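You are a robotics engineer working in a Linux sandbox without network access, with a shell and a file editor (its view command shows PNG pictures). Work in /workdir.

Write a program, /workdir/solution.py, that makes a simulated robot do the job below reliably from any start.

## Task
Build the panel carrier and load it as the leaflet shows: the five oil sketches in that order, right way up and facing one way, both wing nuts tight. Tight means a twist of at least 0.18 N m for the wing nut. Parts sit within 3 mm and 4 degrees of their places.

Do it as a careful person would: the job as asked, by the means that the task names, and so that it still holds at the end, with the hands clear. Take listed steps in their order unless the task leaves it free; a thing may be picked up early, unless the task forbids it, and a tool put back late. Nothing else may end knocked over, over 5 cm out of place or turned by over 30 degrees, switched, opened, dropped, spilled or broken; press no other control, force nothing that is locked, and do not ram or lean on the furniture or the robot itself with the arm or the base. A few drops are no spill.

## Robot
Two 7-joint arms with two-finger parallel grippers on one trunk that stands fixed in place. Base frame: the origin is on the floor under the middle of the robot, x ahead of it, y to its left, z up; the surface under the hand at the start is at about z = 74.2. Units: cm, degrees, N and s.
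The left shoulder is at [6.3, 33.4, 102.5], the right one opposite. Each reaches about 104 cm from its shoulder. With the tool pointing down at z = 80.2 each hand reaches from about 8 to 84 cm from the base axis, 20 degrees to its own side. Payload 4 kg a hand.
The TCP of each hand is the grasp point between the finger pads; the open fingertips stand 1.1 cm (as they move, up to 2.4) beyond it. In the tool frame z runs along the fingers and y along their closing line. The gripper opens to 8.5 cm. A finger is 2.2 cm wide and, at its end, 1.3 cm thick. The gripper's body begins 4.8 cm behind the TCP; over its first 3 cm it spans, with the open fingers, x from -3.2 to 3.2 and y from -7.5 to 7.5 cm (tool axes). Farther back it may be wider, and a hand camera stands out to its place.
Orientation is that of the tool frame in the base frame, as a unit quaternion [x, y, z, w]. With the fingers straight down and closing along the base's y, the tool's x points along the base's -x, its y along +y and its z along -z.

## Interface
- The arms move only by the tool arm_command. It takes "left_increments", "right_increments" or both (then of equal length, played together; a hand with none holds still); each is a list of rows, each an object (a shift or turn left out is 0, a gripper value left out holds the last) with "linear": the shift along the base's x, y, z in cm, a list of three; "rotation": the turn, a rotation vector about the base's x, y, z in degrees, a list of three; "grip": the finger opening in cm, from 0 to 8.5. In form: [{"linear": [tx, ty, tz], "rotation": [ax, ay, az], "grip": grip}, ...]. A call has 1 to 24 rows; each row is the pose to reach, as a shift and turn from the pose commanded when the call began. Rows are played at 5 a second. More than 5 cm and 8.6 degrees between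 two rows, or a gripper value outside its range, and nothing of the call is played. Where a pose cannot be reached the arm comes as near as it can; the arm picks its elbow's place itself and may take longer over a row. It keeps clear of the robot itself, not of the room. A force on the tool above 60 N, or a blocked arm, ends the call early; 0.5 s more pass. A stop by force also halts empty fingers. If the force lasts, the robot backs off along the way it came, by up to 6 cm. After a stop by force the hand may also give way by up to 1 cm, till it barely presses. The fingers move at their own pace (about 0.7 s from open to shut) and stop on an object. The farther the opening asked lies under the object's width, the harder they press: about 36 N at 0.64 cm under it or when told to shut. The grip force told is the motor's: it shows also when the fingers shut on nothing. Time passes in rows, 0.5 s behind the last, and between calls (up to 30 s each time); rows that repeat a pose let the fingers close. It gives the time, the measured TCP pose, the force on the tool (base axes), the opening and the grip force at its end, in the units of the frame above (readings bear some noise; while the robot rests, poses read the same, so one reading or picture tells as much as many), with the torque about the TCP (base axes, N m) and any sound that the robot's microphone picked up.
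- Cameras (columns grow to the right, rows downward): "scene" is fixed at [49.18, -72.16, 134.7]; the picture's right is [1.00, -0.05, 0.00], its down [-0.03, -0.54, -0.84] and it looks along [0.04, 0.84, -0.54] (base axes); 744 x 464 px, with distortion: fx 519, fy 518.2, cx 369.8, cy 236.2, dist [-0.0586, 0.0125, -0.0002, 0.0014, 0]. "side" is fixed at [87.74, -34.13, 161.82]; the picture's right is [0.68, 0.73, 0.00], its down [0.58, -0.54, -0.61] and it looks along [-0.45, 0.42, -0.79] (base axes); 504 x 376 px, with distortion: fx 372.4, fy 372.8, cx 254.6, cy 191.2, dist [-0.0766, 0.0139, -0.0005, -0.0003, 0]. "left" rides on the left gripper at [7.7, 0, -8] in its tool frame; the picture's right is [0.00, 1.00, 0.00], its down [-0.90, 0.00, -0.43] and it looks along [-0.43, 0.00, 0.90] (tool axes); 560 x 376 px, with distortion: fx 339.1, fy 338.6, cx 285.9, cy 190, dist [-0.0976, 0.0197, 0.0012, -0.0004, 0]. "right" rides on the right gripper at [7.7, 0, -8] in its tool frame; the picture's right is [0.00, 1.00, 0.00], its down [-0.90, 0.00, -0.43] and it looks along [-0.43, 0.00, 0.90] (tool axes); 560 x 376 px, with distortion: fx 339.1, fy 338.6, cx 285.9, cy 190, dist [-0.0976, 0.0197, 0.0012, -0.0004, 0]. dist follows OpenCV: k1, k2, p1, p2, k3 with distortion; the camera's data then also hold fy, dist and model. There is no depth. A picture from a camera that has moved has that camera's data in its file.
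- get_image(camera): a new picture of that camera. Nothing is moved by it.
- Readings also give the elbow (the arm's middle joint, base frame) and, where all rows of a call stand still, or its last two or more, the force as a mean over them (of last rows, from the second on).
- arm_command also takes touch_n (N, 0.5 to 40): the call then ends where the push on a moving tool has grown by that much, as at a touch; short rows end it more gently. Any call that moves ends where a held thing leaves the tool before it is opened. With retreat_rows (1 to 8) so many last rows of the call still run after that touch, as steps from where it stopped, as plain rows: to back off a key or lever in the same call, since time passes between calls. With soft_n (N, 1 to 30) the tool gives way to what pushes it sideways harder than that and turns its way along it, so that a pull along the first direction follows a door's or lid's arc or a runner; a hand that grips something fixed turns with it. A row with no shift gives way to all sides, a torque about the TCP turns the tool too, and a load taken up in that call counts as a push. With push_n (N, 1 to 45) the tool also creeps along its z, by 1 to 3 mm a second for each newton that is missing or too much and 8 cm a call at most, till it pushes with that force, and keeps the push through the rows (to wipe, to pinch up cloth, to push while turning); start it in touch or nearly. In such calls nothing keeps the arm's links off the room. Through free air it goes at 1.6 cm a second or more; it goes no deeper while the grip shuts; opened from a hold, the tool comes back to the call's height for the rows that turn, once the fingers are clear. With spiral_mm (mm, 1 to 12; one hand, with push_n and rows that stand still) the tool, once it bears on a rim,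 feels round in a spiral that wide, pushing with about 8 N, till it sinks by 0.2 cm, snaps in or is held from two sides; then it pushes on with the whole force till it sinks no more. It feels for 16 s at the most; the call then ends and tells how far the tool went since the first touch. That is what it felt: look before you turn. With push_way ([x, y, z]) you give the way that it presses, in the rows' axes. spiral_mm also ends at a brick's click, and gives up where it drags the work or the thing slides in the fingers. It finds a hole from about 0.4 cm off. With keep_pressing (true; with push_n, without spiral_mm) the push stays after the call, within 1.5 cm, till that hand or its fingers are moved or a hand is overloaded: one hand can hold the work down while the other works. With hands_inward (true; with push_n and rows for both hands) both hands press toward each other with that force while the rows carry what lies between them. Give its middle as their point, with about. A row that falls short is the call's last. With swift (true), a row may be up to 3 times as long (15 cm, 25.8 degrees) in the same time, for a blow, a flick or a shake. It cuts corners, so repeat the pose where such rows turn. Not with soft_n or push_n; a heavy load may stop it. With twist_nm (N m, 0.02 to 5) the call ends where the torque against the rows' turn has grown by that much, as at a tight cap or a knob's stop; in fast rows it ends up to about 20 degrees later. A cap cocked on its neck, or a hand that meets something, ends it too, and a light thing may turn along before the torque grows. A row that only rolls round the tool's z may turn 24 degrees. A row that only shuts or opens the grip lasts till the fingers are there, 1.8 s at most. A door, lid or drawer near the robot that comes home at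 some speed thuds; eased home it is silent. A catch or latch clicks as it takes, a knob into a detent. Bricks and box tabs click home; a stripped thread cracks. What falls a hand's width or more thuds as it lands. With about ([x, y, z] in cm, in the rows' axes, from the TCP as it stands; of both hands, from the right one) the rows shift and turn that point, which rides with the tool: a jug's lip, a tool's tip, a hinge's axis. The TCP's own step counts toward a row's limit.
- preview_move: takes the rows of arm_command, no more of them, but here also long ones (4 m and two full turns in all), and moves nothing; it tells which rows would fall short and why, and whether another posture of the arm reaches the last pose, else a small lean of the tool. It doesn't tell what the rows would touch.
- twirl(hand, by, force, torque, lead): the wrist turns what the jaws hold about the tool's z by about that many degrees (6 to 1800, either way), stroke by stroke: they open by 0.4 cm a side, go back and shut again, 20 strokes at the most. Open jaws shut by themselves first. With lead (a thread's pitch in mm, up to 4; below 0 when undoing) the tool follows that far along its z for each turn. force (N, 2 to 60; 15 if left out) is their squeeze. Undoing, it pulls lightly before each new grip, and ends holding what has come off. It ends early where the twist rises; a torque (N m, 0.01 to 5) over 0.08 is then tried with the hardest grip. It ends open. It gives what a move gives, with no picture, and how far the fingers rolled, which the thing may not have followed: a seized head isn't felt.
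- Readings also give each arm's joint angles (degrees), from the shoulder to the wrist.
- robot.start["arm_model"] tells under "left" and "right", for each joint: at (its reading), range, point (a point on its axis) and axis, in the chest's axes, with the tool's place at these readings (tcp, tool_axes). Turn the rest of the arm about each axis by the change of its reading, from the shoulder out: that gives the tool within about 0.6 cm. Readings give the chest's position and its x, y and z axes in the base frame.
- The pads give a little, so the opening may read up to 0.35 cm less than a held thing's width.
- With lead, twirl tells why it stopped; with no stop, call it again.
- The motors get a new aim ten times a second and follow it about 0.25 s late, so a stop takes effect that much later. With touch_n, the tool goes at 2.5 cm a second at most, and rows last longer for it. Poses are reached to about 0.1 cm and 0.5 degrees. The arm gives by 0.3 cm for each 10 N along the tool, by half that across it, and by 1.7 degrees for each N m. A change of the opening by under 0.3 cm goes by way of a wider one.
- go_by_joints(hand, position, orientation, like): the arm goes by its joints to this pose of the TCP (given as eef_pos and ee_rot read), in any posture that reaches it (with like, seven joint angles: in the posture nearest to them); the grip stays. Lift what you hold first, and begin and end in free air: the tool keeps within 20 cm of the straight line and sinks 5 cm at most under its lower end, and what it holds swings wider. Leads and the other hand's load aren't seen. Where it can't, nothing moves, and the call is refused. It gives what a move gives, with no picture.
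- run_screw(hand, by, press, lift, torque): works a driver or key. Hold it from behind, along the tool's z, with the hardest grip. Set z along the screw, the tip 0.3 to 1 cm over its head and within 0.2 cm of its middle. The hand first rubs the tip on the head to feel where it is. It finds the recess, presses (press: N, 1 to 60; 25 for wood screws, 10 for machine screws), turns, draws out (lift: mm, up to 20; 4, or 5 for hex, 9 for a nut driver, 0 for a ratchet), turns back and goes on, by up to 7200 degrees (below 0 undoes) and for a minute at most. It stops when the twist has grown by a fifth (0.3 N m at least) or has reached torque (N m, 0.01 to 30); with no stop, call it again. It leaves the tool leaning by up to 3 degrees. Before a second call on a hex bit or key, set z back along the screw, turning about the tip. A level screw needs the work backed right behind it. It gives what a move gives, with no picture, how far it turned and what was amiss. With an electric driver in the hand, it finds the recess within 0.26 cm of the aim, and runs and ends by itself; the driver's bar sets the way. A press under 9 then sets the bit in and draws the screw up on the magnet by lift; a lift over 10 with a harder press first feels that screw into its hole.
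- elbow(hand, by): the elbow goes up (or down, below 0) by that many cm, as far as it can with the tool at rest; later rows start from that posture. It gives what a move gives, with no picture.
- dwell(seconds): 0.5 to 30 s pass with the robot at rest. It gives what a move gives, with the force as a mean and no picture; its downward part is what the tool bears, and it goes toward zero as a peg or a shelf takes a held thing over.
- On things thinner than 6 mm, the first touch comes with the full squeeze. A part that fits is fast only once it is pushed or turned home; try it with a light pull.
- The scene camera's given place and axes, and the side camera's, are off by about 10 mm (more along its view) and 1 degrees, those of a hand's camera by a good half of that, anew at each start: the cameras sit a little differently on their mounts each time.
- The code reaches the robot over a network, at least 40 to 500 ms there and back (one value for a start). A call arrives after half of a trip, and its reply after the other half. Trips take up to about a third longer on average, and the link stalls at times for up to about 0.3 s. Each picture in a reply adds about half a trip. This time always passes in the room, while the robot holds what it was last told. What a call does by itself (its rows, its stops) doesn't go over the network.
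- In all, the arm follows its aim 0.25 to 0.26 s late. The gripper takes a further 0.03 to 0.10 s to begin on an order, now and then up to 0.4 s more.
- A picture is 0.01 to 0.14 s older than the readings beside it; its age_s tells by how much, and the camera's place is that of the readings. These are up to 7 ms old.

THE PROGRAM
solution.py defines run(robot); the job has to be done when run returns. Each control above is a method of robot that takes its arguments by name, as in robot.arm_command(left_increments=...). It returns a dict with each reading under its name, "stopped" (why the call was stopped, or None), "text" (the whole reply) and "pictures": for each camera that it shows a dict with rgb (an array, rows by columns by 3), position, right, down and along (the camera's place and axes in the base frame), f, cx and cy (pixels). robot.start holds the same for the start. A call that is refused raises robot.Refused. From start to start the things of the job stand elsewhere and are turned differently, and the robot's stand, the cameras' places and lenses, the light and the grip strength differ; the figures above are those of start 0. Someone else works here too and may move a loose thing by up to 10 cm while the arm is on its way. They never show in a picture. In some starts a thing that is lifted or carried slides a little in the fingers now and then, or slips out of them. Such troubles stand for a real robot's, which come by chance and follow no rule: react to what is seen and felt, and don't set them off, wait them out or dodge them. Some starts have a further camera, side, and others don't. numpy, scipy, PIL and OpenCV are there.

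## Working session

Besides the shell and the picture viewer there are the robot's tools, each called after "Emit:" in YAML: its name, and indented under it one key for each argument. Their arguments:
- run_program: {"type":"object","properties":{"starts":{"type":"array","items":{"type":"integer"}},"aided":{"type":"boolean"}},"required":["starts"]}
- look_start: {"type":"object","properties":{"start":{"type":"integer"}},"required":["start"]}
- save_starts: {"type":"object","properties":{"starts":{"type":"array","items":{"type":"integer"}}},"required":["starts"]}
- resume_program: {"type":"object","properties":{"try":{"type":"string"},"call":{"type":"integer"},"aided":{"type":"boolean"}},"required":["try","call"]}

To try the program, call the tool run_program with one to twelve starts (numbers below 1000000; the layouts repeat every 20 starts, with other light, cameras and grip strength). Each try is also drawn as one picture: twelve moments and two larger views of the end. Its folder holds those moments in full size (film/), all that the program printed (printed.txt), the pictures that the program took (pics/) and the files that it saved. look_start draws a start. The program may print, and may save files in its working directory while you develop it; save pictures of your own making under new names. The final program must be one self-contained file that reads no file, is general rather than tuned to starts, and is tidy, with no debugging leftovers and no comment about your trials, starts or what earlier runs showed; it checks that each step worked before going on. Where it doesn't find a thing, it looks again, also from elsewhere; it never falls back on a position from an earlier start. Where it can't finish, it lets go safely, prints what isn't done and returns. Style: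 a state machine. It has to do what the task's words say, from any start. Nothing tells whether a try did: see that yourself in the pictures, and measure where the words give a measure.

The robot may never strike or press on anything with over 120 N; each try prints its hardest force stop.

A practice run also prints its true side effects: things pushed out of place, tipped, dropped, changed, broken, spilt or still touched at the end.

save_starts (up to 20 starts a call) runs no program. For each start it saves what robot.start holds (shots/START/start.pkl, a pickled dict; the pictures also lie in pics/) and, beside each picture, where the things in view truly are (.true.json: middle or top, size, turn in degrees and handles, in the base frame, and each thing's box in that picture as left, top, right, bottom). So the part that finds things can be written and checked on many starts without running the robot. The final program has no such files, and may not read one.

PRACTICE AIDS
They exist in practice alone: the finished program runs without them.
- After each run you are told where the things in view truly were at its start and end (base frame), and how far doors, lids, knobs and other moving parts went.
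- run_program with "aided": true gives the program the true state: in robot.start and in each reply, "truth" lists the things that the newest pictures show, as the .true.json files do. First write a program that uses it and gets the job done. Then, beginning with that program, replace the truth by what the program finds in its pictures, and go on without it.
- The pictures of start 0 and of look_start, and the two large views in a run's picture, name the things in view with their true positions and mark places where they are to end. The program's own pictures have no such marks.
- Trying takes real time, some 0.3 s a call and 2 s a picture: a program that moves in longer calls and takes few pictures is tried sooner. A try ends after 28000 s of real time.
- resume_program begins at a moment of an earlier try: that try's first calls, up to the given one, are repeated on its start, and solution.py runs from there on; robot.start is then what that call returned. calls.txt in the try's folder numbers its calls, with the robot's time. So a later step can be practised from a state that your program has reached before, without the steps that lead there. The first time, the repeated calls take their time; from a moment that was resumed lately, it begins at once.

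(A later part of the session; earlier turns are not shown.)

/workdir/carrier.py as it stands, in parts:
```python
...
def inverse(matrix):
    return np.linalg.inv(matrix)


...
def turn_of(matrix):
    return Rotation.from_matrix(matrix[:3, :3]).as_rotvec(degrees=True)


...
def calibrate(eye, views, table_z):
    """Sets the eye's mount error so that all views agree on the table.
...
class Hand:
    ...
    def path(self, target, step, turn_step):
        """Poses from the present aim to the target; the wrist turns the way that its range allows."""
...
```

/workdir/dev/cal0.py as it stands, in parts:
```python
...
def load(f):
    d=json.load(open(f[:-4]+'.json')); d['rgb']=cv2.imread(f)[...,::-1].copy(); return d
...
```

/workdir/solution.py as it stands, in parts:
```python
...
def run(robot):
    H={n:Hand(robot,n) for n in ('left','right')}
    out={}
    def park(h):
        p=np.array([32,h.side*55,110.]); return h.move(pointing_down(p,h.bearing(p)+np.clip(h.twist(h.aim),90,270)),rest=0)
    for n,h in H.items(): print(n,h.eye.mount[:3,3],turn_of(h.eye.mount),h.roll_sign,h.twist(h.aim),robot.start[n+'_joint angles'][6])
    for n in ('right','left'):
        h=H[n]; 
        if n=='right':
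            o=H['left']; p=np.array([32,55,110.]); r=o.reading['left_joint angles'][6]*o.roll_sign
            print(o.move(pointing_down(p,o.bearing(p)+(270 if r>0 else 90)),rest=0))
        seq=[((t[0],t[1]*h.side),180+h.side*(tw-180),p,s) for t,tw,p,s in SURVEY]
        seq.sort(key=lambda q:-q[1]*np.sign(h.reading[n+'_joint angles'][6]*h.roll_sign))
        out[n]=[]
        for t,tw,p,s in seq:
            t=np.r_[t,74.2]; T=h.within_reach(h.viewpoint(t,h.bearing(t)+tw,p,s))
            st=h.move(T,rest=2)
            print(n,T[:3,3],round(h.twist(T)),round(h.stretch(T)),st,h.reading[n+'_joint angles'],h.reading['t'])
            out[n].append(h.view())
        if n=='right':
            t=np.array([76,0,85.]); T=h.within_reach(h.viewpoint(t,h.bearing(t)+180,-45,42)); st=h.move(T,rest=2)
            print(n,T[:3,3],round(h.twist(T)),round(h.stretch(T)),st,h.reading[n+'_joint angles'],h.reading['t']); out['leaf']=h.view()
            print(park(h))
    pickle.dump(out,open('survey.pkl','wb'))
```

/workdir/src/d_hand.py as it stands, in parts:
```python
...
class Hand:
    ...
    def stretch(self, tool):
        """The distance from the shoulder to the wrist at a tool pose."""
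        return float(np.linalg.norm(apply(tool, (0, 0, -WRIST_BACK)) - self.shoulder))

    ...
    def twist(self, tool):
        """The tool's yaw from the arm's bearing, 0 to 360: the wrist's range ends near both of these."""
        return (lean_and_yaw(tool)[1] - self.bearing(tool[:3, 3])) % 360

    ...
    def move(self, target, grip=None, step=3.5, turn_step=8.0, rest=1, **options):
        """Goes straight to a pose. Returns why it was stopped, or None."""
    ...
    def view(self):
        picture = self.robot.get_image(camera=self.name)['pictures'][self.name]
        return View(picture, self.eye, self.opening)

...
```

Emit:
run_program:
  starts: [0,1,11]

```text
start 0: the program ran to its end; ended at 64 s after 33 calls; force stops 0; side effects: none; picture: runs/005_start0/film.png
truly, at the start (base frame, cm): carrier base middle [47.1, 19.1, 81.3], turned -2.0 degrees; grooved end board middle [40.9, 31.1, 79.6], turned 117.0 degrees; grooved end board middle [46.9, 40.6, 79.6], turned -90.0 degrees; purple oil sketch middle [46.9, -23.4, 79.8], turned -62.0 degrees; blue oil sketch middle [56.8, -18.1, 79.8], turned -62.0 degrees; green oil sketch middle [42.0, -26.1, 79.8], turned -62.0 degrees; yellow oil sketch middle [61.7, -15.5, 79.8], turned -62.0 degrees; red oil sketch middle [51.8, -20.8, 79.8], turned -62.0 degrees; carrying handle middle [63.5, 30.5, 76.7], turned -95.0 degrees; wing nut middle [62.7, 5.6, 75.3], turned -112.0 degrees; wing nut middle [55.5, 2.6, 75.3], turned 57.0 degrees; slotted drying stand middle [51.8, -20.8, 75.4], turned -62.0 degrees
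truly, at the end (base frame, cm): carrier base middle [47.1, 19.1, 81.3], turned -2.0 degrees; grooved end board middle [40.9, 31.1, 79.6], turned 117.0 degrees; grooved end board middle [46.9, 40.6, 79.6], turned -90.0 degrees; purple oil sketch middle [46.9, -23.4, 79.8], turned -62.0 degrees; blue oil sketch middle [56.8, -18.1, 79.8], turned -62.0 degrees; green oil sketch middle [42.0, -26.1, 79.8], turned -62.0 degrees; yellow oil sketch middle [61.7, -15.5, 79.8], turned -62.0 degrees; red oil sketch middle [51.8, -20.8, 79.8], turned -62.0 degrees; carrying handle middle [63.5, 30.5, 76.7], turned -95.0 degrees; wing nut middle [62.7, 5.6, 75.3], turned -112.0 degrees; wing nut middle [55.5, 2.6, 75.3], turned 57.0 degrees
left [ 7.616 -0.036 -7.954] [-19.944 -19.946  88.315] -1.0 351.2491482406796 -147.5
right [ 7.638 -0.055 -7.952] [-19.962 -19.958  88.302] 1.0 327.80042933437915 140.7
None
right [ 47.987 -12.021 110.866] 315 62 None [13.8, 24.4, -19.3, 65.2, 5.6, 93.3, 130.7] 4.2
right [ 43.425 -37.57  107.58 ] 272 52 None [-24.8, 13.6, 1.6, 90.7, -23.7, 85.8, 115.4] 8.1
right [48.108 -9.364 96.006] 216 56 None [29.4, 30.7, -2.9, 81.6, 4.7, 71.9, 32.8] 11.7
right [ 42.882 -18.891 108.576] 180 43 None [25.3, -5.5, 4.5, 109.9, -0.1, 50.6, 1.1] 15.0
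right [ 46.758 -27.569  96.367] 143 48 None [18.2, 18.7, 14.4, 100.2, -5.3, 61.7, -30.7] 18.6
right [ 40.636  -0.628 107.58 ] 91 59 None [66.5, 25.0, 13.1, 74.6, 19.1, 85.7, -102.0] 22.2
right [ 51.992 -23.934 100.523] 40 59 None [33.3, 31.5, 31.5, 75.8, -8.5, 83.9, -131.4] 26.2
right [ 60.064  -7.696 111.962] 180 49 None [21.3, 11.0, -3.8, 97.4, 0.3, 26.5, 0.8] 33.3
None
left [ 52.048  23.99  100.527] 320 58 None [41.3, 34.4, 47.5, 76.6, -16.7, 85.3, -124.0] 41.3
left [ 40.691   0.583 107.587] 269 59 None [77.9, 26.6, 31.7, 75.0, 11.6, 84.0, -95.8] 45.3
left [46.805 27.509 96.368] 217 48 None [30.6, 20.2, 31.3, 100.4, -11.6, 62.9, -24.6] 48.9
left [ 42.858  18.817 108.582] 180 43 None [40.8, -6.3, 18.1, 110.1, 2.9, 51.0, -1.9] 52.2
left [48.04   9.32  96.006] 144 56 None [39.2, 30.6, 13.2, 82.2, -3.7, 71.9, 39.6] 55.4
left [ 43.335  37.556 107.587] 88 52 None [-12.7, 13.5, 17.4, 91.4, -26.6, 87.4, 119.1] 59.1
left [ 47.958  12.088 110.87 ] 45 62 None [23.0, 23.3, -3.5, 65.8, -0.6, 93.0, 135.8] 63.2

start 1: the program ran to its end; ended at 67 s after 33 calls; force stops 0; side effects: none; picture: runs/005_start1/film.png
truly, at the start (base frame, cm): carrier base middle [45.4, -1.4, 81.3], turned -64.0 degrees; grooved end board middle [36.0, 27.0, 79.6], turned 64.0 degrees; grooved end board middle [36.7, 36.2, 79.6], turned -109.0 degrees; purple oil sketch middle [44.6, -23.6, 79.8], turned -99.0 degrees; blue oil sketch middle [55.7, -25.4, 79.8], turned -99.0 degrees; green oil sketch middle [39.1, -22.8, 79.8], turned -99.0 degrees; yellow oil sketch middle [61.2, -26.2, 79.8], turned -99.0 degrees; red oil sketch middle [50.2, -24.5, 79.8], turned -99.0 degrees; carrying handle middle [52.5, 31.5, 76.7], turned -90.0 degrees; wing nut middle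 [62.2, 14.0, 75.3], turned -51.0 degrees; wing nut middle [61.5, -13.1, 75.3], turned -37.0 degrees; slotted drying stand middle [50.2, -24.5, 75.4], turned -99.0 degrees; leaflet middle [81.7, 0.9, 87.5], turned -79.0 degrees
truly, at the end (base frame, cm): carrier base middle [45.4, -1.4, 81.3], turned -64.0 degrees; grooved end board middle [36.0, 27.0, 79.6], turned 64.0 degrees; grooved end board middle [36.7, 36.2, 79.6], turned -109.0 degrees; purple oil sketch middle [44.6, -23.6, 79.8], turned -99.0 degrees; blue oil sketch middle [55.7, -25.4, 79.8], turned -99.0 degrees; green oil sketch middle [39.1, -22.8, 79.8], turned -99.0 degrees; yellow oil sketch middle [61.2, -26.2, 79.8], turned -99.0 degrees; red oil sketch middle [50.2, -24.5, 79.8], turned -99.0 degrees; carrying handle middle [52.5, 31.5, 76.7], turned -90.0 degrees; wing nut middle [62.2, 14.0, 75.3], turned -51.0 degrees; wing nut middle [61.5, -13.1, 75.3], turned -37.0 degrees; leaflet middle [81.7, 0.9, 87.5], turned -79.0 degrees
left [ 7.885  0.059 -7.865] [-19.959 -20.117  88.328] -1.0 15.675271057628757 153.2
right [ 7.699  0.074 -7.971] [-19.975 -20.115  88.343] 1.0 342.68670322557983 144.0
None
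right [ 47.953 -12.048 110.819] 315 62 None [1.3, 29.5, -45.1, 64.0, 17.9, 95.7, 121.0] 6.4
right [ 43.367 -37.531 107.545] 271 52 None [-47.2, 15.9, -28.1, 89.7, -16.9, 83.2, 108.2] 10.4
right [48.049 -9.347 95.967] 216 56 None [16.6, 32.8, -24.1, 81.0, 15.8, 73.5, 23.1] 14.0
right [ 42.89  -18.814 108.541] 180 43 None [2.7, -5.2, -16.0, 109.2, -3.3, 50.8, 4.4] 17.2
right [ 46.787 -27.505  96.328] 143 48 None [2.2, 19.0, -6.9, 99.8, 2.6, 61.2, -38.8] 20.7
right [ 40.715  -0.598 107.545] 91 60 None [51.9, 25.6, -10.8, 73.9, 28.6, 89.1, -110.2] 24.4
right [ 52.04  -23.983 100.482] 40 59 None [20.8, 29.6, 9.9, 75.5, 1.5, 83.0, -140.5] 28.4
right [ 60.064  -7.603 111.939] 180 49 None [5.0, 12.5, -24.5, 97.2, 14.0, 26.8, -11.5] 35.3
None
left [ 48.135  12.128 110.917] 45 62 None [6.3, 27.0, -33.5, 64.1, 12.3, 94.6, 125.9] 43.9
left [ 43.352  37.75  107.561] 88 52 None [-36.9, 14.4, -13.8, 90.2, -20.3, 84.6, 112.4] 48.0
left [48.     9.522 96.091] 144 56 None [21.4, 31.5, -15.3, 81.2, 11.0, 73.1, 27.4] 51.6
left [ 42.686  18.897 108.557] 180 43 None [11.9, -5.7, -7.5, 109.8, -2.3, 51.0, 3.2] 54.8
left [46.606 27.44  96.435] 217 48 None [8.9, 18.6, 1.6, 99.9, -0.6, 61.7, -36.0] 58.3
left [ 40.556   0.446 107.561] 269 60 None [57.8, 25.3, -1.7, 73.7, 24.9, 88.0, -107.1] 61.8
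left [ 52.152  23.808 100.555] 320 59 None [24.5, 30.0, 16.3, 75.2, -1.6, 83.4, -137.8] 65.9

start 11: the program ran to its end; ended at 58 s after 33 calls; force stops 0; side effects: none; picture: runs/005_start11/film.png
truly, at the start (base frame, cm): carrier base middle [51.4, -9.1, 81.3], turned -66.0 degrees; grooved end board middle [54.8, 16.9, 79.6], turned 80.0 degrees; grooved end board middle [47.1, 23.3, 79.6], turned -92.0 degrees; purple oil sketch middle [50.6, -30.6, 79.8], turned -90.0 degrees; blue oil sketch middle [61.8, -30.5, 79.8], turned -90.0 degrees; green oil sketch middle [45.0, -30.6, 79.8], turned -90.0 degrees; yellow oil sketch middle [67.4, -30.5, 79.8], turned -90.0 degrees; red oil sketch middle [56.2, -30.6, 79.8], turned -90.0 degrees; carrying handle middle [50.0, 30.6, 76.7], turned 11.0 degrees; wing nut middle [71.2, 3.3, 75.3], turned -7.0 degrees; wing nut middle [65.4, -5.5, 75.3], turned -63.0 degrees; slotted drying stand middle [56.2, -30.6, 75.4], turned -90.0 degrees
truly, at the end (base frame, cm): carrier base middle [51.4, -9.1, 81.3], turned -66.0 degrees; grooved end board middle [54.8, 16.9, 79.6], turned 80.0 degrees; grooved end board middle [47.1, 23.3, 79.6], turned -92.0 degrees; purple oil sketch middle [50.6, -30.6, 79.8], turned -90.0 degrees; blue oil sketch middle [61.8, -30.5, 79.8], turned -90.0 degrees; green oil sketch middle [45.0, -30.6, 79.8], turned -90.0 degrees; yellow oil sketch middle [67.4, -30.5, 79.8], turned -90.0 degrees; red oil sketch middle [56.2, -30.6, 79.8], turned -90.0 degrees; carrying handle middle [50.0, 30.6, 76.7], turned 11.0 degrees; wing nut middle [71.2, 3.3, 75.3], turned -7.0 degrees; wing nut middle [65.4, -5.5, 75.3], turned -63.0 degrees
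left [ 7.608 -0.01  -7.962] [-20.075 -20.001  88.292] -1.0 14.805288711291782 150.6
right [ 7.608 -0.032 -7.962] [-20.076 -19.984  88.326] 1.0 356.8386583530381 132.3
None
right [ 47.885 -12.015 110.837] 315 62 None [-7.7, 40.5, -77.0, 63.3, 37.4, 103.2, 105.9] 6.5
right [ 43.337 -37.464 107.59 ] 271 52 None [-74.4, 34.8, -82.2, 89.5, 10.1, 80.5, 79.0] 10.0
right [48.127 -9.292 95.973] 216 57 None [4.7, 38.8, -47.6, 80.6, 30.0, 78.3, 11.0] 13.0
right [ 42.933 -18.751 108.586] 180 44 None [-28.8, -6.5, -43.4, 108.9, -8.8, 51.2, 10.1] 15.7
right [ 46.84  -27.577  96.34 ] 143 48 None [-16.8, 22.5, -33.3, 98.8, 13.8, 62.9, -50.0] 18.5
right [ 40.792  -0.613 107.59 ] 91 60 None [40.8, 28.5, -29.8, 72.3, 36.1, 93.5, -115.9] 21.6
right [ 51.982 -24.034 100.509] 40 59 None [7.6, 30.4, -12.0, 74.9, 11.3, 83.9, -149.0] 25.0
right [ 60.083  -7.537 112.004] 180 50 None [-12.7, 16.8, -49.0, 96.1, 32.3, 30.2, -26.4] 31.1
None
left [ 47.883  11.985 110.834] 45 62 None [0.7, 29.0, -44.7, 64.7, 17.5, 95.1, 121.5] 39.0
left [ 43.418  37.46  107.591] 89 52 None [-46.7, 15.5, -27.4, 90.1, -17.1, 82.9, 108.1] 42.5
left [48.127  9.285 95.969] 144 56 None [17.3, 32.8, -23.4, 81.0, 15.5, 73.5, 23.0] 45.5
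left [ 42.975  18.827 108.587] 180 43 None [3.2, -5.6, -15.3, 109.7, -3.3, 50.6, 4.4] 48.2
left [46.842 27.589 96.337] 217 48 None [2.4, 19.1, -6.3, 99.5, 2.3, 61.7, -38.3] 51.0
left [ 40.736   0.682 107.591] 269 60 None [51.9, 25.8, -10.3, 73.6, 28.3, 89.1, -109.7] 54.0
left [ 51.952  24.021 100.507] 320 59 None [21.1, 29.5, 10.2, 75.9, 1.5, 82.8, -140.4] 57.5
```

```bash
cd /workdir; ls runs; cat runs/*_start0/printed.txt
```

```text
002_start1
003_start1
004_start1
005_start0
005_start1
005_start11
left [ 7.616 -0.036 -7.954] [-19.944 -19.946  88.315] -1.0 351.2491482406796 -147.5
right [ 7.638 -0.055 -7.952] [-19.962 -19.958  88.302] 1.0 327.80042933437915 140.7
None
right [ 47.987 -12.021 110.866] 315 62 None [13.8, 24.4, -19.3, 65.2, 5.6, 93.3, 130.7] 4.2
right [ 43.425 -37.57  107.58 ] 272 52 None [-24.8, 13.6, 1.6, 90.7, -23.7, 85.8, 115.4] 8.1
right [48.108 -9.364 96.006] 216 56 None [29.4, 30.7, -2.9, 81.6, 4.7, 71.9, 32.8] 11.7
right [ 42.882 -18.891 108.576] 180 43 None [25.3, -5.5, 4.5, 109.9, -0.1, 50.6, 1.1] 15.0
right [ 46.758 -27.569  96.367] 143 48 None [18.2, 18.7, 14.4, 100.2, -5.3, 61.7, -30.7] 18.6
right [ 40.636  -0.628 107.58 ] 91 59 None [66.5, 25.0, 13.1, 74.6, 19.1, 85.7, -102.0] 22.2
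right [ 51.992 -23.934 100.523] 40 59 None [33.3, 31.5, 31.5, 75.8, -8.5, 83.9, -131.4] 26.2
right [ 60.064  -7.696 111.962] 180 49 None [21.3, 11.0, -3.8, 97.4, 0.3, 26.5, 0.8] 33.3
None
left [ 52.048  23.99  100.527] 320 58 None [41.3, 34.4, 47.5, 76.6, -16.7, 85.3, -124.0] 41.3
left [ 40.691   0.583 107.587] 269 59 None [77.9, 26.6, 31.7, 75.0, 11.6, 84.0, -95.8] 45.3
left [46.805 27.509 96.368] 217 48 None [30.6, 20.2, 31.3, 100.4, -11.6, 62.9, -24.6] 48.9
left [ 42.858  18.817 108.582] 180 43 None [40.8, -6.3, 18.1, 110.1, 2.9, 51.0, -1.9] 52.2
left [48.04   9.32  96.006] 144 56 None [39.2, 30.6, 13.2, 82.2, -3.7, 71.9, 39.6] 55.4
left [ 43.335  37.556 107.587] 88 52 None [-12.7, 13.5, 17.4, 91.4, -26.6, 87.4, 119.1] 59.1
left [ 47.958  12.088 110.87 ] 45 62 None [23.0, 23.3, -3.5, 65.8, -0.6, 93.0, 135.8] 63.2
```

```bash
cd /workdir; python3 - <<'E'
s=open('solution.py').read()
s=s.replace("    for n,h in H.items(): print(n,h.eye","    for n,h in []: print(n,h.eye")
s=s.replace("print(n,T[:3,3],round(h.twist(T)),round(h.stretch(T)),st,h.reading[n+'_joint angles'],h.reading['t'])","st and print(n,st)")
s=s.replace("out[n].append(h.view())","out[n].append(h.view()); out[n][-1].read=h.tool")
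s=s.replace("print(o.move(","(o.move(").replace("print(park(h))","park(h)")
open('solution.py','w').write(s)
E
```

```text
(no output)
```

Emit:
run_program:
  starts: [2,3,4,6,8,10,12,14,15,16,17,19]

```text
start 2: the program ran to its end; ended at 59 s after 33 calls; force stops 0; side effects: none; picture: runs/006_start2/film.png
truly, at the start (base frame, cm): carrier base middle [39.4, -10.4, 81.3], turned -3.0 degrees; grooved end board middle [30.7, 4.6, 79.6], turned 117.0 degrees; grooved end board middle [31.0, 15.9, 79.6], turned -86.0 degrees; purple oil sketch middle [37.7, -32.6, 79.8], turned -74.0 degrees; blue oil sketch middle [48.5, -29.4, 79.8], turned -74.0 degrees; green oil sketch middle [32.4, -34.1, 79.8], turned -74.0 degrees; yellow oil sketch middle [53.9, -27.8, 79.8], turned -74.0 degrees; red oil sketch middle [43.1, -31.0, 79.8], turned -74.0 degrees; carrying handle middle [48.4, 27.2, 76.7], turned 52.0 degrees; wing nut middle [54.4, 12.1, 75.3], turned -4.0 degrees; wing nut middle [58.6, 2.1, 75.3], turned -65.0 degrees; slotted drying stand middle [43.1, -31.0, 75.4], turned -74.0 degrees; leaflet middle [73.6, 6.0, 87.5], turned -88.0 degrees
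truly, at the end (base frame, cm): carrier base middle [39.4, -10.4, 81.3], turned -3.0 degrees; grooved end board middle [30.7, 4.6, 79.6], turned 117.0 degrees; grooved end board middle [31.0, 15.9, 79.6], turned -86.0 degrees; purple oil sketch middle [37.7, -32.6, 79.8], turned -74.0 degrees; blue oil sketch middle [48.5, -29.4, 79.8], turned -74.0 degrees; green oil sketch middle [32.4, -34.1, 79.8], turned -74.0 degrees; yellow oil sketch middle [53.9, -27.8, 79.8], turned -74.0 degrees; red oil sketch middle [43.1, -31.0, 79.8], turned -74.0 degrees; carrying handle middle [48.4, 27.2, 76.7], turned 52.0 degrees; wing nut middle [54.4, 12.1, 75.3], turned -4.0 degrees; wing nut middle [58.6, 2.1, 75.3], turned -65.0 degrees; leaflet middle [73.6, 6.0, 87.5], turned -88.0 degrees; slotted drying stand middle [43.1, -31.0, 75.4], turned -74.0 degrees

start 3: the program ran to its end; ended at 62 s after 33 calls; force stops 0; side effects: none; picture: runs/006_start3/film.png
truly, at the start (base frame, cm): carrier base middle [41.2, -0.4, 81.3], turned 135.0 degrees; grooved end board middle [49.5, 19.0, 79.6], turned 82.0 degrees; grooved end board middle [35.7, 23.3, 79.6], turned -102.0 degrees; purple oil sketch middle [41.4, -38.2, 79.8], turned -60.0 degrees; blue oil sketch middle [51.1, -32.6, 79.8], turned -60.0 degrees; green oil sketch middle [36.5, -41.0, 79.8], turned -60.0 degrees; yellow oil sketch middle [55.9, -29.8, 79.8], turned -60.0 degrees; red oil sketch middle [46.2, -35.4, 79.8], turned -60.0 degrees; carrying handle middle [49.0, 33.9, 76.7], turned -5.0 degrees; wing nut middle [59.2, -6.9, 75.3], turned 158.0 degrees; wing nut middle [51.1, -14.9, 75.3], turned 176.0 degrees; slotted drying stand middle [46.2, -35.4, 75.4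], turned -60.0 degrees; leaflet middle [80.3, 3.0, 87.5], turned -79.0 degrees
truly, at the end (base frame, cm): carrier base middle [41.2, -0.4, 81.3], turned 135.0 degrees; grooved end board middle [49.5, 19.0, 79.6], turned 82.0 degrees; grooved end board middle [35.7, 23.3, 79.6], turned -102.0 degrees; purple oil sketch middle [41.4, -38.2, 79.8], turned -60.0 degrees; blue oil sketch middle [51.1, -32.6, 79.8], turned -60.0 degrees; green oil sketch middle [36.5, -41.0, 79.8], turned -60.0 degrees; yellow oil sketch middle [55.9, -29.8, 79.8], turned -60.0 degrees; red oil sketch middle [46.2, -35.4, 79.8], turned -60.0 degrees; carrying handle middle [49.0, 33.9, 76.7], turned -5.0 degrees; wing nut middle [59.2, -6.9, 75.3], turned 158.0 degrees; wing nut middle [51.1, -14.9, 75.3], turned 176.0 degrees; leaflet middle [80.3, 3.0, 87.5], turned -79.0 degrees; slotted drying stand middle [46.2, -35.4, 75.4], turned -60.0 degrees

start 4: the program ran to its end; ended at 58 s after 33 calls; force stops 0; side effects: none; picture: runs/006_start4/film.png
truly, at the start (base frame, cm): carrier base middle [45.1, 3.9, 81.3], turned 180.0 degrees; grooved end board middle [46.4, 22.8, 79.6], turned 63.0 degrees; grooved end board middle [49.7, 38.5, 79.6], turned -69.0 degrees; purple oil sketch middle [46.0, -26.0, 79.8], turned -94.0 degrees; blue oil sketch middle [57.2, -26.8, 79.8], turned -94.0 degrees; green oil sketch middle [40.4, -25.6, 79.8], turned -94.0 degrees; yellow oil sketch middle [62.8, -27.2, 79.8], turned -94.0 degrees; red oil sketch middle [51.6, -26.4, 79.8], turned -94.0 degrees; carrying handle middle [64.0, 31.9, 76.7], turned -91.0 degrees; wing nut middle [58.2, 16.5, 75.3], turned -58.0 degrees; wing nut middle [61.2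, -9.7, 75.3], turned -42.0 degrees; slotted drying stand middle [51.6, -26.4, 75.4], turned -94.0 degrees; leaflet middle [85.2, 1.5, 87.5], turned -91.0 degrees
truly, at the end (base frame, cm): carrier base middle [45.1, 3.9, 81.3], turned 180.0 degrees; grooved end board middle [46.4, 22.8, 79.6], turned 63.0 degrees; grooved end board middle [49.7, 38.5, 79.6], turned -69.0 degrees; purple oil sketch middle [46.0, -26.0, 79.8], turned -94.0 degrees; blue oil sketch middle [57.2, -26.8, 79.8], turned -94.0 degrees; green oil sketch middle [40.4, -25.6, 79.8], turned -94.0 degrees; yellow oil sketch middle [62.8, -27.2, 79.8], turned -94.0 degrees; red oil sketch middle [51.6, -26.4, 79.8], turned -94.0 degrees; carrying handle middle [64.0, 31.9, 76.7], turned -91.0 degrees; wing nut middle [58.2, 16.5, 75.3], turned -58.0 degrees; wing nut middle [61.2, -9.7, 75.3], turned -42.0 degrees; leaflet middle [85.2, 1.5, 87.5], turned -91.0 degrees

start 6: the program ran to its end; ended at 54 s after 32 calls; force stops 0; side effects: none; picture: runs/006_start6/film.png
truly, at the start (base frame, cm): carrier base middle [32.6, -14.5, 81.3], turned -96.0 degrees; grooved end board middle [33.8, 11.5, 79.6], turned 92.0 degrees; grooved end board middle [38.2, 22.1, 79.6], turned -84.0 degrees; purple oil sketch middle [34.9, -39.5, 79.8], turned -70.0 degrees; blue oil sketch middle [45.5, -35.8, 79.8], turned -70.0 degrees; green oil sketch middle [29.7, -41.4, 79.8], turned -70.0 degrees; yellow oil sketch middle [50.7, -33.9, 79.8], turned -70.0 degrees; red oil sketch middle [40.2, -37.6, 79.8], turned -70.0 degrees; carrying handle middle [60.3, 4.1, 76.7], turned -96.0 degrees; wing nut middle [48.3, -10.2, 75.3], turned 124.0 degrees; wing nut middle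 [53.3, -20.0, 75.3], turned -76.0 degrees; slotted drying stand middle [40.2, -37.6, 75.4], turned -70.0 degrees; leaflet middle [76.0, -7.2, 87.5], turned -92.0 degrees
truly, at the end (base frame, cm): carrier base middle [32.6, -14.5, 81.3], turned -96.0 degrees; grooved end board middle [33.8, 11.5, 79.6], turned 92.0 degrees; grooved end board middle [38.2, 22.1, 79.6], turned -84.0 degrees; purple oil sketch middle [34.9, -39.5, 79.8], turned -70.0 degrees; blue oil sketch middle [45.5, -35.8, 79.8], turned -70.0 degrees; green oil sketch middle [29.7, -41.4, 79.8], turned -70.0 degrees; yellow oil sketch middle [50.7, -33.9, 79.8], turned -70.0 degrees; red oil sketch middle [40.2, -37.6, 79.8], turned -70.0 degrees; carrying handle middle [60.3, 4.1, 76.7], turned -96.0 degrees; wing nut middle [48.3, -10.2, 75.3], turned 124.0 degrees; wing nut middle [53.3, -20.0, 75.3], turned -76.0 degrees; slotted drying stand middle [40.2, -37.6, 75.4], turned -70.0 degrees; leaflet middle [76.0, -7.2, 87.5], turned -92.0 degrees

start 8: the program ran to its end; ended at 59 s after 33 calls; force stops 0; side effects: none; picture: runs/006_start8/film.png
truly, at the start (base frame, cm): carrier base middle [48.1, -9.5, 81.3], turned -87.0 degrees; grooved end board middle [44.4, 10.6, 79.6], turned 88.0 degrees; grooved end board middle [44.8, 26.5, 79.6], turned -71.0 degrees; purple oil sketch middle [46.9, -31.7, 79.8], turned -78.0 degrees; blue oil sketch middle [57.8, -29.3, 79.8], turned -78.0 degrees; green oil sketch middle [41.4, -32.9, 79.8], turned -78.0 degrees; yellow oil sketch middle [63.3, -28.2, 79.8], turned -78.0 degrees; red oil sketch middle [52.4, -30.5, 79.8], turned -78.0 degrees; carrying handle middle [58.6, 8.4, 76.7], turned 89.0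 degrees; wing nut middle [63.7, -0.1, 75.3], turned -137.0 degrees; wing nut middle [61.2, -11.0, 75.3], turned 117.0 degrees; slotted drying stand middle [52.4, -30.5, 75.4], turned -78.0 degrees
truly, at the end (base frame, cm): carrier base middle [48.1, -9.5, 81.3], turned -87.0 degrees; grooved end board middle [44.4, 10.6, 79.6], turned 88.0 degrees; grooved end board middle [44.8, 26.5, 79.6], turned -71.0 degrees; purple oil sketch middle [46.9, -31.7, 79.8], turned -78.0 degrees; blue oil sketch middle [57.8, -29.3, 79.8], turned -78.0 degrees; green oil sketch middle [41.4, -32.9, 79.8], turned -78.0 degrees; yellow oil sketch middle [63.3, -28.2, 79.8], turned -78.0 degrees; red oil sketch middle [52.4, -30.5, 79.8], turned -78.0 degrees; carrying handle middle [58.6, 8.4, 76.7], turned 89.0 degrees; wing nut middle [63.7, -0.1, 75.3], turned -137.0 degrees; wing nut middle [61.2, -11.0, 75.3], turned 117.0 degrees

start 10: the program ran to its end; ended at 61 s after 32 calls; force stops 0; side effects: none; picture: runs/006_start10/film.png
truly, at the start (base frame, cm): carrier base middle [48.2, -17.0, 81.3], turned -42.0 degrees; grooved end board middle [44.2, 0.4, 79.6], turned 116.0 degrees; grooved end board middle [46.5, 14.5, 79.6], turned -82.0 degrees; purple oil sketch middle [46.6, -41.1, 79.8], turned -93.0 degrees; blue oil sketch middle [57.8, -41.6, 79.8], turned -93.0 degrees; green oil sketch middle [41.0, -40.8, 79.8], turned -93.0 degrees; yellow oil sketch middle [63.4, -41.8, 79.8], turned -93.0 degrees; red oil sketch middle [52.2, -41.3, 79.8], turned -93.0 degrees; carrying handle middle [62.2, 23.4, 76.7], turned -75.0 degrees; wing nut middle [59.7, 0.4, 75.3], turned -39.0 degrees; wing nut middle [63.6, -22.2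, 75.3], turned 131.0 degrees; slotted drying stand middle [52.2, -41.3, 75.4], turned -93.0 degrees; leaflet middle [81.0, -1.9, 87.5], turned -83.0 degrees
truly, at the end (base frame, cm): carrier base middle [48.2, -17.0, 81.3], turned -42.0 degrees; grooved end board middle [44.2, 0.4, 79.6], turned 116.0 degrees; grooved end board middle [46.5, 14.5, 79.6], turned -82.0 degrees; purple oil sketch middle [46.6, -41.1, 79.8], turned -93.0 degrees; blue oil sketch middle [57.8, -41.6, 79.8], turned -93.0 degrees; green oil sketch middle [41.0, -40.8, 79.8], turned -93.0 degrees; yellow oil sketch middle [63.4, -41.8, 79.8], turned -93.0 degrees; red oil sketch middle [52.2, -41.3, 79.8], turned -93.0 degrees; carrying handle middle [62.2, 23.4, 76.7], turned -75.0 degrees; wing nut middle [59.7, 0.4, 75.3], turned -39.0 degrees; wing nut middle [63.6, -22.2, 75.3], turned 131.0 degrees; leaflet middle [81.0, -1.9, 87.5], turned -83.0 degrees; slotted drying stand middle [52.2, -41.3, 75.4], turned -93.0 degrees

start 12: the program ran to its end; ended at 54 s after 32 calls; force stops 0; side effects: none; picture: runs/006_start12/film.png
truly, at the start (base frame, cm): carrier base middle [32.1, -5.1, 81.3], turned -178.0 degrees; grooved end board middle [29.9, 10.7, 79.6], turned 66.0 degrees; grooved end board middle [27.1, 25.9, 79.6], turned -62.0 degrees; purple oil sketch middle [39.2, -36.5, 79.8], turned -74.0 degrees; blue oil sketch middle [50.0, -33.5, 79.8], turned -74.0 degrees; green oil sketch middle [33.8, -38.0, 79.8], turned -74.0 degrees; yellow oil sketch middle [55.4, -32.0, 79.8], turned -74.0 degrees; red oil sketch middle [44.6, -35.0, 79.8], turned -74.0 degrees; carrying handle middle [42.7, 15.4, 76.7], turned -92.0 degrees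; wing nut middle [49.7, 4.7, 75.3], turned 134.0 degrees; wing nut middle [34.3, -18.5, 75.3], turned 82.0 degrees; leaflet middle [67.9, 13.9, 87.5], turned -99.0 degrees; slotted drying stand middle [44.6, -35.0, 75.4], turned -74.0 degrees
truly, at the end (base frame, cm): carrier base middle [32.1, -5.1, 81.3], turned -178.0 degrees; grooved end board middle [29.9, 10.7, 79.6], turned 66.0 degrees; grooved end board middle [27.1, 25.9, 79.6], turned -62.0 degrees; purple oil sketch middle [39.2, -36.5, 79.8], turned -74.0 degrees; blue oil sketch middle [50.0, -33.5, 79.8], turned -74.0 degrees; green oil sketch middle [33.8, -38.0, 79.8], turned -74.0 degrees; yellow oil sketch middle [55.4, -32.0, 79.8], turned -74.0 degrees; red oil sketch middle [44.6, -35.0, 79.8], turned -74.0 degrees; carrying handle middle [42.7, 15.4, 76.7], turned -92.0 degrees; wing nut middle [49.7, 4.7, 75.3], turned 134.0 degrees; wing nut middle [34.3, -18.5, 75.3], turned 82.0 degrees; leaflet middle [67.9, 13.9, 87.5], turned -99.0 degrees; slotted drying stand middle [44.6, -35.0, 75.4], turned -74.0 degrees

start 14: the program ran to its end; ended at 66 s after 33 calls; force stops 0; side effects: none; picture: runs/006_start14/film.png
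truly, at the start (base frame, cm): carrier base middle [32.5, -2.0, 81.3], turned 91.0 degrees; grooved end board middle [25.6, 14.0, 79.6], turned 93.0 degrees; grooved end board middle [41.9, 14.3, 79.6], turned -112.0 degrees; purple oil sketch middle [30.2, -30.6, 79.8], turned -81.0 degrees; blue oil sketch middle [41.3, -28.8, 79.8], turned -81.0 degrees; green oil sketch middle [24.7, -31.5, 79.8], turned -81.0 degrees; yellow oil sketch middle [46.8, -27.9, 79.8], turned -81.0 degrees; red oil sketch middle [35.7, -29.7, 79.8], turned -81.0 degrees; carrying handle middle [51.4, 18.0, 76.7], turned 94.0 degrees; wing nut middle [44.7, 3.2, 75.3], turned -65.0 degrees; wing nut middle [51.7, -2.4, 75.3], turned -169.0 degrees; slotted drying stand middle [35.7, -29.7, 75.4], turned -81.0 degrees; leaflet middle [69.8, -7.2, 87.5], turned -103.0 degrees
truly, at the end (base frame, cm): carrier base middle [32.5, -2.0, 81.3], turned 91.0 degrees; grooved end board middle [25.6, 14.0, 79.6], turned 93.0 degrees; grooved end board middle [41.9, 14.3, 79.6], turned -112.0 degrees; purple oil sketch middle [30.2, -30.6, 79.8], turned -81.0 degrees; blue oil sketch middle [41.3, -28.8, 79.8], turned -81.0 degrees; green oil sketch middle [24.7, -31.5, 79.8], turned -81.0 degrees; yellow oil sketch middle [46.8, -27.9, 79.8], turned -81.0 degrees; red oil sketch middle [35.7, -29.7, 79.8], turned -81.0 degrees; carrying handle middle [51.4, 18.0, 76.7], turned 94.0 degrees; wing nut middle [44.7, 3.2, 75.3], turned -65.0 degrees; wing nut middle [51.7, -2.4, 75.3], turned -169.0 degrees; leaflet middle [69.8, -7.2, 87.5], turned -103.0 degrees; slotted drying stand middle [35.7, -29.7, 75.4], turned -81.0 degrees

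start 15: the program ran to its end; ended at 58 s after 33 calls; force stops 0; side effects: none; picture: runs/006_start15/film.png
truly, at the start (base frame, cm): carrier base middle [46.5, -4.1, 81.3], turned 88.0 degrees; grooved end board middle [43.1, 11.2, 79.6], turned 82.0 degrees; grooved end board middle [54.5, 19.7, 79.6], turned -68.0 degrees; purple oil sketch middle [54.5, -34.8, 79.8], turned -106.0 degrees; blue oil sketch middle [65.3, -38.0, 79.8], turned -106.0 degrees; green oil sketch middle [49.1, -33.3, 79.8], turned -106.0 degrees; yellow oil sketch middle [70.6, -39.5, 79.8], turned -106.0 degrees; red oil sketch middle [59.9, -36.4, 79.8], turned -106.0 degrees; carrying handle middle [68.2, 11.7, 76.7], turned 90.0 degrees; wing nut middle [67.6, -21.2, 75.3], turned -147.0 degrees; wing nut middle [58.1, -22.7, 75.3], turned -118.0 degrees; slotted drying stand middle [59.9, -36.4, 75.4], turned -106.0 degrees
truly, at the end (base frame, cm): carrier base middle [46.5, -4.1, 81.3], turned 88.0 degrees; grooved end board middle [43.1, 11.2, 79.6], turned 82.0 degrees; grooved end board middle [54.5, 19.7, 79.6], turned -68.0 degrees; purple oil sketch middle [54.5, -34.8, 79.8], turned -106.0 degrees; blue oil sketch middle [65.3, -38.0, 79.8], turned -106.0 degrees; green oil sketch middle [49.1, -33.3, 79.8], turned -106.0 degrees; yellow oil sketch middle [70.6, -39.5, 79.8], turned -106.0 degrees; red oil sketch middle [59.9, -36.4, 79.8], turned -106.0 degrees; carrying handle middle [68.2, 11.7, 76.7], turned 90.0 degrees; wing nut middle [67.6, -21.2, 75.3], turned -147.0 degrees; wing nut middle [58.1, -22.7, 75.3], turned -118.0 degrees; leaflet middle [85.2, 2.9, 87.5], turned -93.0 degrees

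start 16: the program ran to its end; ended at 57 s after 33 calls; force stops 0; side effects: none; picture: runs/006_start16/film.png
truly, at the start (base frame, cm): carrier base middle [49.0, 3.3, 81.3], turned -45.0 degrees; grooved end board middle [43.4, 20.6, 79.6], turned 90.0 degrees; grooved end board middle [57.3, 23.1, 79.6], turned -53.0 degrees; purple oil sketch middle [46.4, -31.4, 79.8], turned -64.0 degrees; blue oil sketch middle [56.5, -26.5, 79.8], turned -64.0 degrees; green oil sketch middle [41.4, -33.9, 79.8], turned -64.0 degrees; yellow oil sketch middle [61.6, -24.1, 79.8], turned -64.0 degrees; red oil sketch middle [51.5, -29.0, 79.8], turned -64.0 degrees; carrying handle middle [53.0, 40.2, 76.7], turned -11.0 degrees; wing nut middle [65.4, -0.1, 75.3], turned -56.0 degrees; wing nut middle [65.8, -8.7, 75.3], turned 18.0 degrees; slotted drying stand middle [51.5, -29.0, 75.4], turned -64.0 degrees; leaflet middle [82.4, 2.8, 87.5], turned -92.0 degrees
truly, at the end (base frame, cm): carrier base middle [49.0, 3.3, 81.3], turned -45.0 degrees; grooved end board middle [43.4, 20.6, 79.6], turned 90.0 degrees; grooved end board middle [57.3, 23.1, 79.6], turned -53.0 degrees; purple oil sketch middle [46.4, -31.4, 79.8], turned -64.0 degrees; blue oil sketch middle [56.5, -26.5, 79.8], turned -64.0 degrees; green oil sketch middle [41.4, -33.9, 79.8], turned -64.0 degrees; yellow oil sketch middle [61.6, -24.1, 79.8], turned -64.0 degrees; red oil sketch middle [51.5, -29.0, 79.8], turned -64.0 degrees; carrying handle middle [53.0, 40.2, 76.7], turned -11.0 degrees; wing nut middle [65.4, -0.1, 75.3], turned -56.0 degrees; wing nut middle [65.8, -8.7, 75.3], turned 18.0 degrees; leaflet middle [82.4, 2.8, 87.5], turned -92.0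 degrees

start 17: the program ran to its end; ended at 56 s after 33 calls; force stops 0; side effects: none; picture: runs/006_start17/film.png
truly, at the start (base frame, cm): carrier base middle [53.4, -3.6, 81.3], turned -64.0 degrees; grooved end board middle [50.1, 18.3, 79.6], turned 102.0 degrees; grooved end board middle [51.0, 27.4, 79.6], turned -100.0 degrees; purple oil sketch middle [60.5, -33.2, 79.8], turned -73.0 degrees; blue oil sketch middle [71.2, -29.9, 79.8], turned -73.0 degrees; green oil sketch middle [55.1, -34.9, 79.8], turned -73.0 degrees; yellow oil sketch middle [76.5, -28.3, 79.8], turned -73.0 degrees; red oil sketch middle [65.8, -31.6, 79.8], turned -73.0 degrees; carrying handle middle [67.1, 25.6, 76.7], turned 108.0 degrees; wing nut middle [69.6, 10.1, 75.3], turned -41.0 degrees; wing nut middle [72.9, -8.2, 75.3], turned 103.0 degrees; slotted drying stand middle [65.8, -31.6, 75.4], turned -73.0 degrees
truly, at the end (base frame, cm): carrier base middle [53.4, -3.6, 81.3], turned -64.0 degrees; grooved end board middle [50.1, 18.3, 79.6], turned 102.0 degrees; grooved end board middle [51.0, 27.4, 79.6], turned -100.0 degrees; purple oil sketch middle [60.5, -33.2, 79.8], turned -73.0 degrees; blue oil sketch middle [71.2, -29.9, 79.8], turned -73.0 degrees; green oil sketch middle [55.1, -34.9, 79.8], turned -73.0 degrees; yellow oil sketch middle [76.5, -28.3, 79.8], turned -73.0 degrees; red oil sketch middle [65.8, -31.6, 79.8], turned -73.0 degrees; carrying handle middle [67.1, 25.6, 76.7], turned 108.0 degrees; wing nut middle [69.6, 10.1, 75.3], turned -41.0 degrees; wing nut middle [72.9, -8.2, 75.3], turned 103.0 degrees; leaflet middle [88.6, 3.2, 87.5], turned -98.0 degrees

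start 19: the program ran to its end; ended at 65 s after 32 calls; force stops 0; side effects: none; picture: runs/006_start19/film.png
truly, at the start (base frame, cm): carrier base middle [43.8, -12.9, 81.3], turned -4.0 degrees; grooved end board middle [43.8, 15.8, 79.6], turned 80.0 degrees; grooved end board middle [45.7, 27.7, 79.6], turned -65.0 degrees; purple oil sketch middle [43.0, -33.1, 79.8], turned -113.0 degrees; blue oil sketch middle [53.3, -37.5, 79.8], turned -113.0 degrees; green oil sketch middle [37.9, -30.8, 79.8], turned -113.0 degrees; yellow oil sketch middle [58.4, -39.7, 79.8], turned -113.0 degrees; red oil sketch middle [48.2, -35.3, 79.8], turned -113.0 degrees; carrying handle middle [45.5, 3.6, 76.7], turned 148.0 degrees; wing nut middle [63.5, -0.1, 75.3], turned 1.0 degrees; wing nut middle [58.9, -21.2, 75.3], turned -24.0 degrees; slotted drying stand middle [48.2, -35.3, 75.4], turned -113.0 degrees; leaflet middle [79.0, -4.6, 87.5], turned -92.0 degrees
truly, at the end (base frame, cm): carrier base middle [43.8, -12.9, 81.3], turned -4.0 degrees; grooved end board middle [43.8, 15.8, 79.6], turned 80.0 degrees; grooved end board middle [45.7, 27.7, 79.6], turned -65.0 degrees; purple oil sketch middle [43.0, -33.1, 79.8], turned -113.0 degrees; blue oil sketch middle [53.3, -37.5, 79.8], turned -113.0 degrees; green oil sketch middle [37.9, -30.8, 79.8], turned -113.0 degrees; yellow oil sketch middle [58.4, -39.7, 79.8], turned -113.0 degrees; red oil sketch middle [48.2, -35.3, 79.8], turned -113.0 degrees; carrying handle middle [45.5, 3.6, 76.7], turned 148.0 degrees; wing nut middle [63.5, -0.1, 75.3], turned 1.0 degrees; wing nut middle [58.9, -21.2, 75.3], turned -24.0 degrees; leaflet middle [79.0, -4.6, 87.5],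 turned -92.0 degrees; slotted drying stand middle [48.2, -35.3, 75.4], turned -113.0 degrees
```

```bash
cd /workdir; cat > dev/cal1.py <<'E'
import sys, pickle, glob, time
sys.path.insert(0,'/workdir')
from carrier import *
np.set_printoptions(precision=3,suppress=True,linewidth=200)
for f in sorted(glob.glob('/workdir/runs/00[56]_start*/survey.pkl')):
    S=pickle.load(open(f,'rb')); i=int(f.split('start')[1].split('/')[0])
    for n in ('left','right'):
        V=S[n]; t=time.time(); r=calibrate(V[0].eye,V,74.2)
        m=np.array([inverse(v.read)@v.told for v in V]) if hasattr(V[0],'read') else np.zeros((1,4,4))+np.eye(4)
        print(i,n,np.array(r),V[0].eye.error,V[0].eye.gain,m[:,:3,3].mean(0),m[:,:3,3].std(0),turn_of(m.mean(0)),round(time.time()-t))
    pickle.dump(S,open(f'/workdir/dev/sv{i}.pkl','wb'))
E
python3 dev/cal1.py
```

```text
0 left [74.182  0.02 ] [-0.153  0.19   0.144  0.034  0.344 -0.172] [0.771 0.803 0.818] [0. 0. 0.] [0. 0. 0.] [0. 0. 0.] 11
0 right [74.191  0.016] [-0.152 -0.219 -0.441 -0.339 -0.015  0.268] [0.745 0.773 0.771] [0. 0. 0.] [0. 0. 0.] [0. 0. 0.] 7
1 left [74.269  0.017] [-0.122  0.966 -0.784 -0.035  0.154  0.96 ] [1.038 1.068 1.102] [0. 0. 0.] [0. 0. 0.] [0. 0. 0.] 7
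1 right [74.202  0.016] [-0.069  0.08   0.876 -0.544  0.335  0.435] [0.893 0.92  0.947] [0. 0. 0.] [0. 0. 0.] [0. 0. 0.] 7
11 left [74.233  0.02 ] [ 0.151 -0.066 -0.705 -0.813 -0.131  0.291] [1.149 1.145 1.149] [0. 0. 0.] [0. 0. 0.] [0. 0. 0.] 8
11 right [74.209  0.012] [-0.129 -0.297 -0.796  0.164  0.276  0.64 ] [0.777 0.728 0.697] [0. 0. 0.] [0. 0. 0.] [0. 0. 0.] 6
10 left [74.218  0.015] [-0.609 -0.297  0.894  0.283  0.608  0.296] [1.091 1.068 1.049] [ 7.679 -0.004 -7.969] [0.05  0.044 0.017] [-19.972 -20.022  88.309] 7
10 right None [0. 0. 0. 0. 0. 0.] [1. 1. 1.] [ 7.694 -0.017 -7.971] [0.043 0.047 0.022] [-19.961 -20.012  88.365] 0
12 left [74.185  0.012] [-0.117 -0.251 -0.469 -0.221 -0.091 -0.244] [1.069 1.086 1.091] [ 7.676  0.011 -7.978] [0.034 0.03  0.025] [-20.002 -19.959  88.457] 7
12 right [74.162  0.014] [-0.444  0.056 -0.237  0.514 -0.464  0.136] [0.973 0.977 0.973] [ 7.679 -0.004 -7.987] [0.039 0.038 0.022] [-19.984 -19.977  88.428] 6
14 left [74.131  0.015] [-0.017  0.664 -0.093 -0.149  0.202  0.176] [0.885 0.887 0.871] [ 7.684  0.024 -7.97 ] [0.063 0.073 0.027] [-19.982 -20.025  88.448] 7
14 right [74.136  0.018] [ 0.268 -0.041  0.192 -0.225 -0.323  0.293] [1.019 1.    0.982] [ 7.668 -0.015 -7.98 ] [0.051 0.065 0.017] [-20.008 -20.007  88.413] 5
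15 left [74.217  0.014] [-0.55   0.025  0.441 -0.505  0.741 -0.605] [0.908 0.92  0.939] [ 7.699 -0.015 -7.972] [0.061 0.058 0.019] [-20.007 -19.977  88.369] 5
15 right [74.164  0.015] [-0.434  0.509 -1.389  0.033  0.463  0.815] [0.85  0.875 0.871] [ 7.698 -0.    -7.963] [0.049 0.053 0.029] [-19.979 -19.995  88.367] 7
16 left [74.196  0.016] [-0.001 -0.086 -0.227 -0.32   0.006 -0.641] [0.939 0.969 1.009] [ 7.688 -0.015 -7.966] [0.058 0.058 0.022] [-19.967 -19.993  88.356] 6
16 right [74.241  0.013] [-0.03  -0.008 -0.651  0.032  0.162  0.84 ] [0.755 0.808 0.837] [ 7.697  0.015 -7.951] [0.054 0.057 0.033] [-19.942 -19.995  88.314] 7
17 left [74.228  0.017] [-0.217 -0.163  0.288  0.482  0.224 -0.125] [1.113 1.125 1.137] [ 7.704 -0.014 -7.967] [0.049 0.039 0.01 ] [-19.98  -20.005  88.374] 4
17 right [74.141  0.015] [-0.281 -0.233 -0.176  0.401 -0.112 -0.258] [1.069 1.    0.947] [ 7.695  0.011 -7.966] [0.051 0.05  0.025] [-19.981 -19.981  88.319] 4
19 left [74.288  0.018] [ 0.392  0.813 -0.768  0.153 -0.37  -0.28 ] [0.923 0.926 0.908] [ 7.731 -0.019 -7.95 ] [0.067 0.076 0.024] [-19.936 -19.94   88.32 ] 5
19 right [74.269  0.017] [ 0.268  0.145  0.158 -0.063  0.112 -0.169] [0.908 0.926 0.885] [ 7.724  0.015 -7.959] [0.047 0.062 0.027] [-19.995 -19.959  88.305] 4
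2 left [74.191  0.017] [-0.211  0.044  0.61   0.33   0.022  0.608] [1.019 1.05  1.049] [ 7.687 -0.013 -7.967] [0.043 0.053 0.018] [-19.981 -19.996  88.497] 5
2 right [74.052  0.019] [ 0.714 -0.089 -0.498  0.349  0.55   0.389] [0.991 0.955 0.939] [ 7.71   0.01  -7.967] [0.044 0.054 0.015] [-19.929 -20.037  88.456] 6
3 left [74.269  0.014] [-0.614  0.015 -0.918 -0.491  0.207 -0.006] [1.102 1.041 1.009] [ 7.712  0.021 -7.962] [0.046 0.049 0.028] [-19.996 -19.996  88.365] 5
3 right [74.191  0.012] [ 0.009  0.227 -0.026  0.54   0.138  0.003] [0.893 0.875 0.885] [ 7.686  0.011 -7.961] [0.066 0.059 0.026] [-20.011 -19.952  88.315] 5
4 left [74.222  0.019] [-0.261 -0.102  0.433 -0.073  0.082  0.378] [1.069 1.145 1.213] [ 7.707  0.017 -7.971] [0.046 0.049 0.036] [-19.962 -19.993  88.279] 4
4 right [74.275  0.02 ] [-0.22   0.373 -0.487  0.13   0.692 -0.148] [0.991 1.068 1.069] [ 7.684  0.011 -7.969] [0.052 0.042 0.017] [-20.    -19.957  88.258] 4
6 left [74.149  0.013] [-0.131 -0.369 -0.465 -0.563  0.347  0.563] [0.915 0.881 0.864] [ 7.677  0.006 -7.971] [0.048 0.052 0.023] [-19.993 -19.996  88.416] 4
6 right [74.146  0.015] [ 0.336 -0.132  0.523  0.639 -0.781  0.29 ] [0.844 0.84  0.824] [ 7.674 -0.01  -7.964] [0.047 0.06  0.028] [-19.969 -20.011  88.395] 4
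8 left [74.212  0.014] [-0.46  -0.312 -0.129  0.118  0.281  0.243] [0.991 0.977 0.964] [ 7.716  0.016 -7.971] [0.046 0.037 0.025] [-19.96  -20.006  88.527] 5
8 right [74.232  0.02 ] [ 0.158  0.123  0.16   0.197 -0.038 -0.097] [0.788 0.851 0.885] [ 7.704  0.003 -7.977] [0.045 0.04  0.03 ] [-20.002 -19.973  88.512] 5
```

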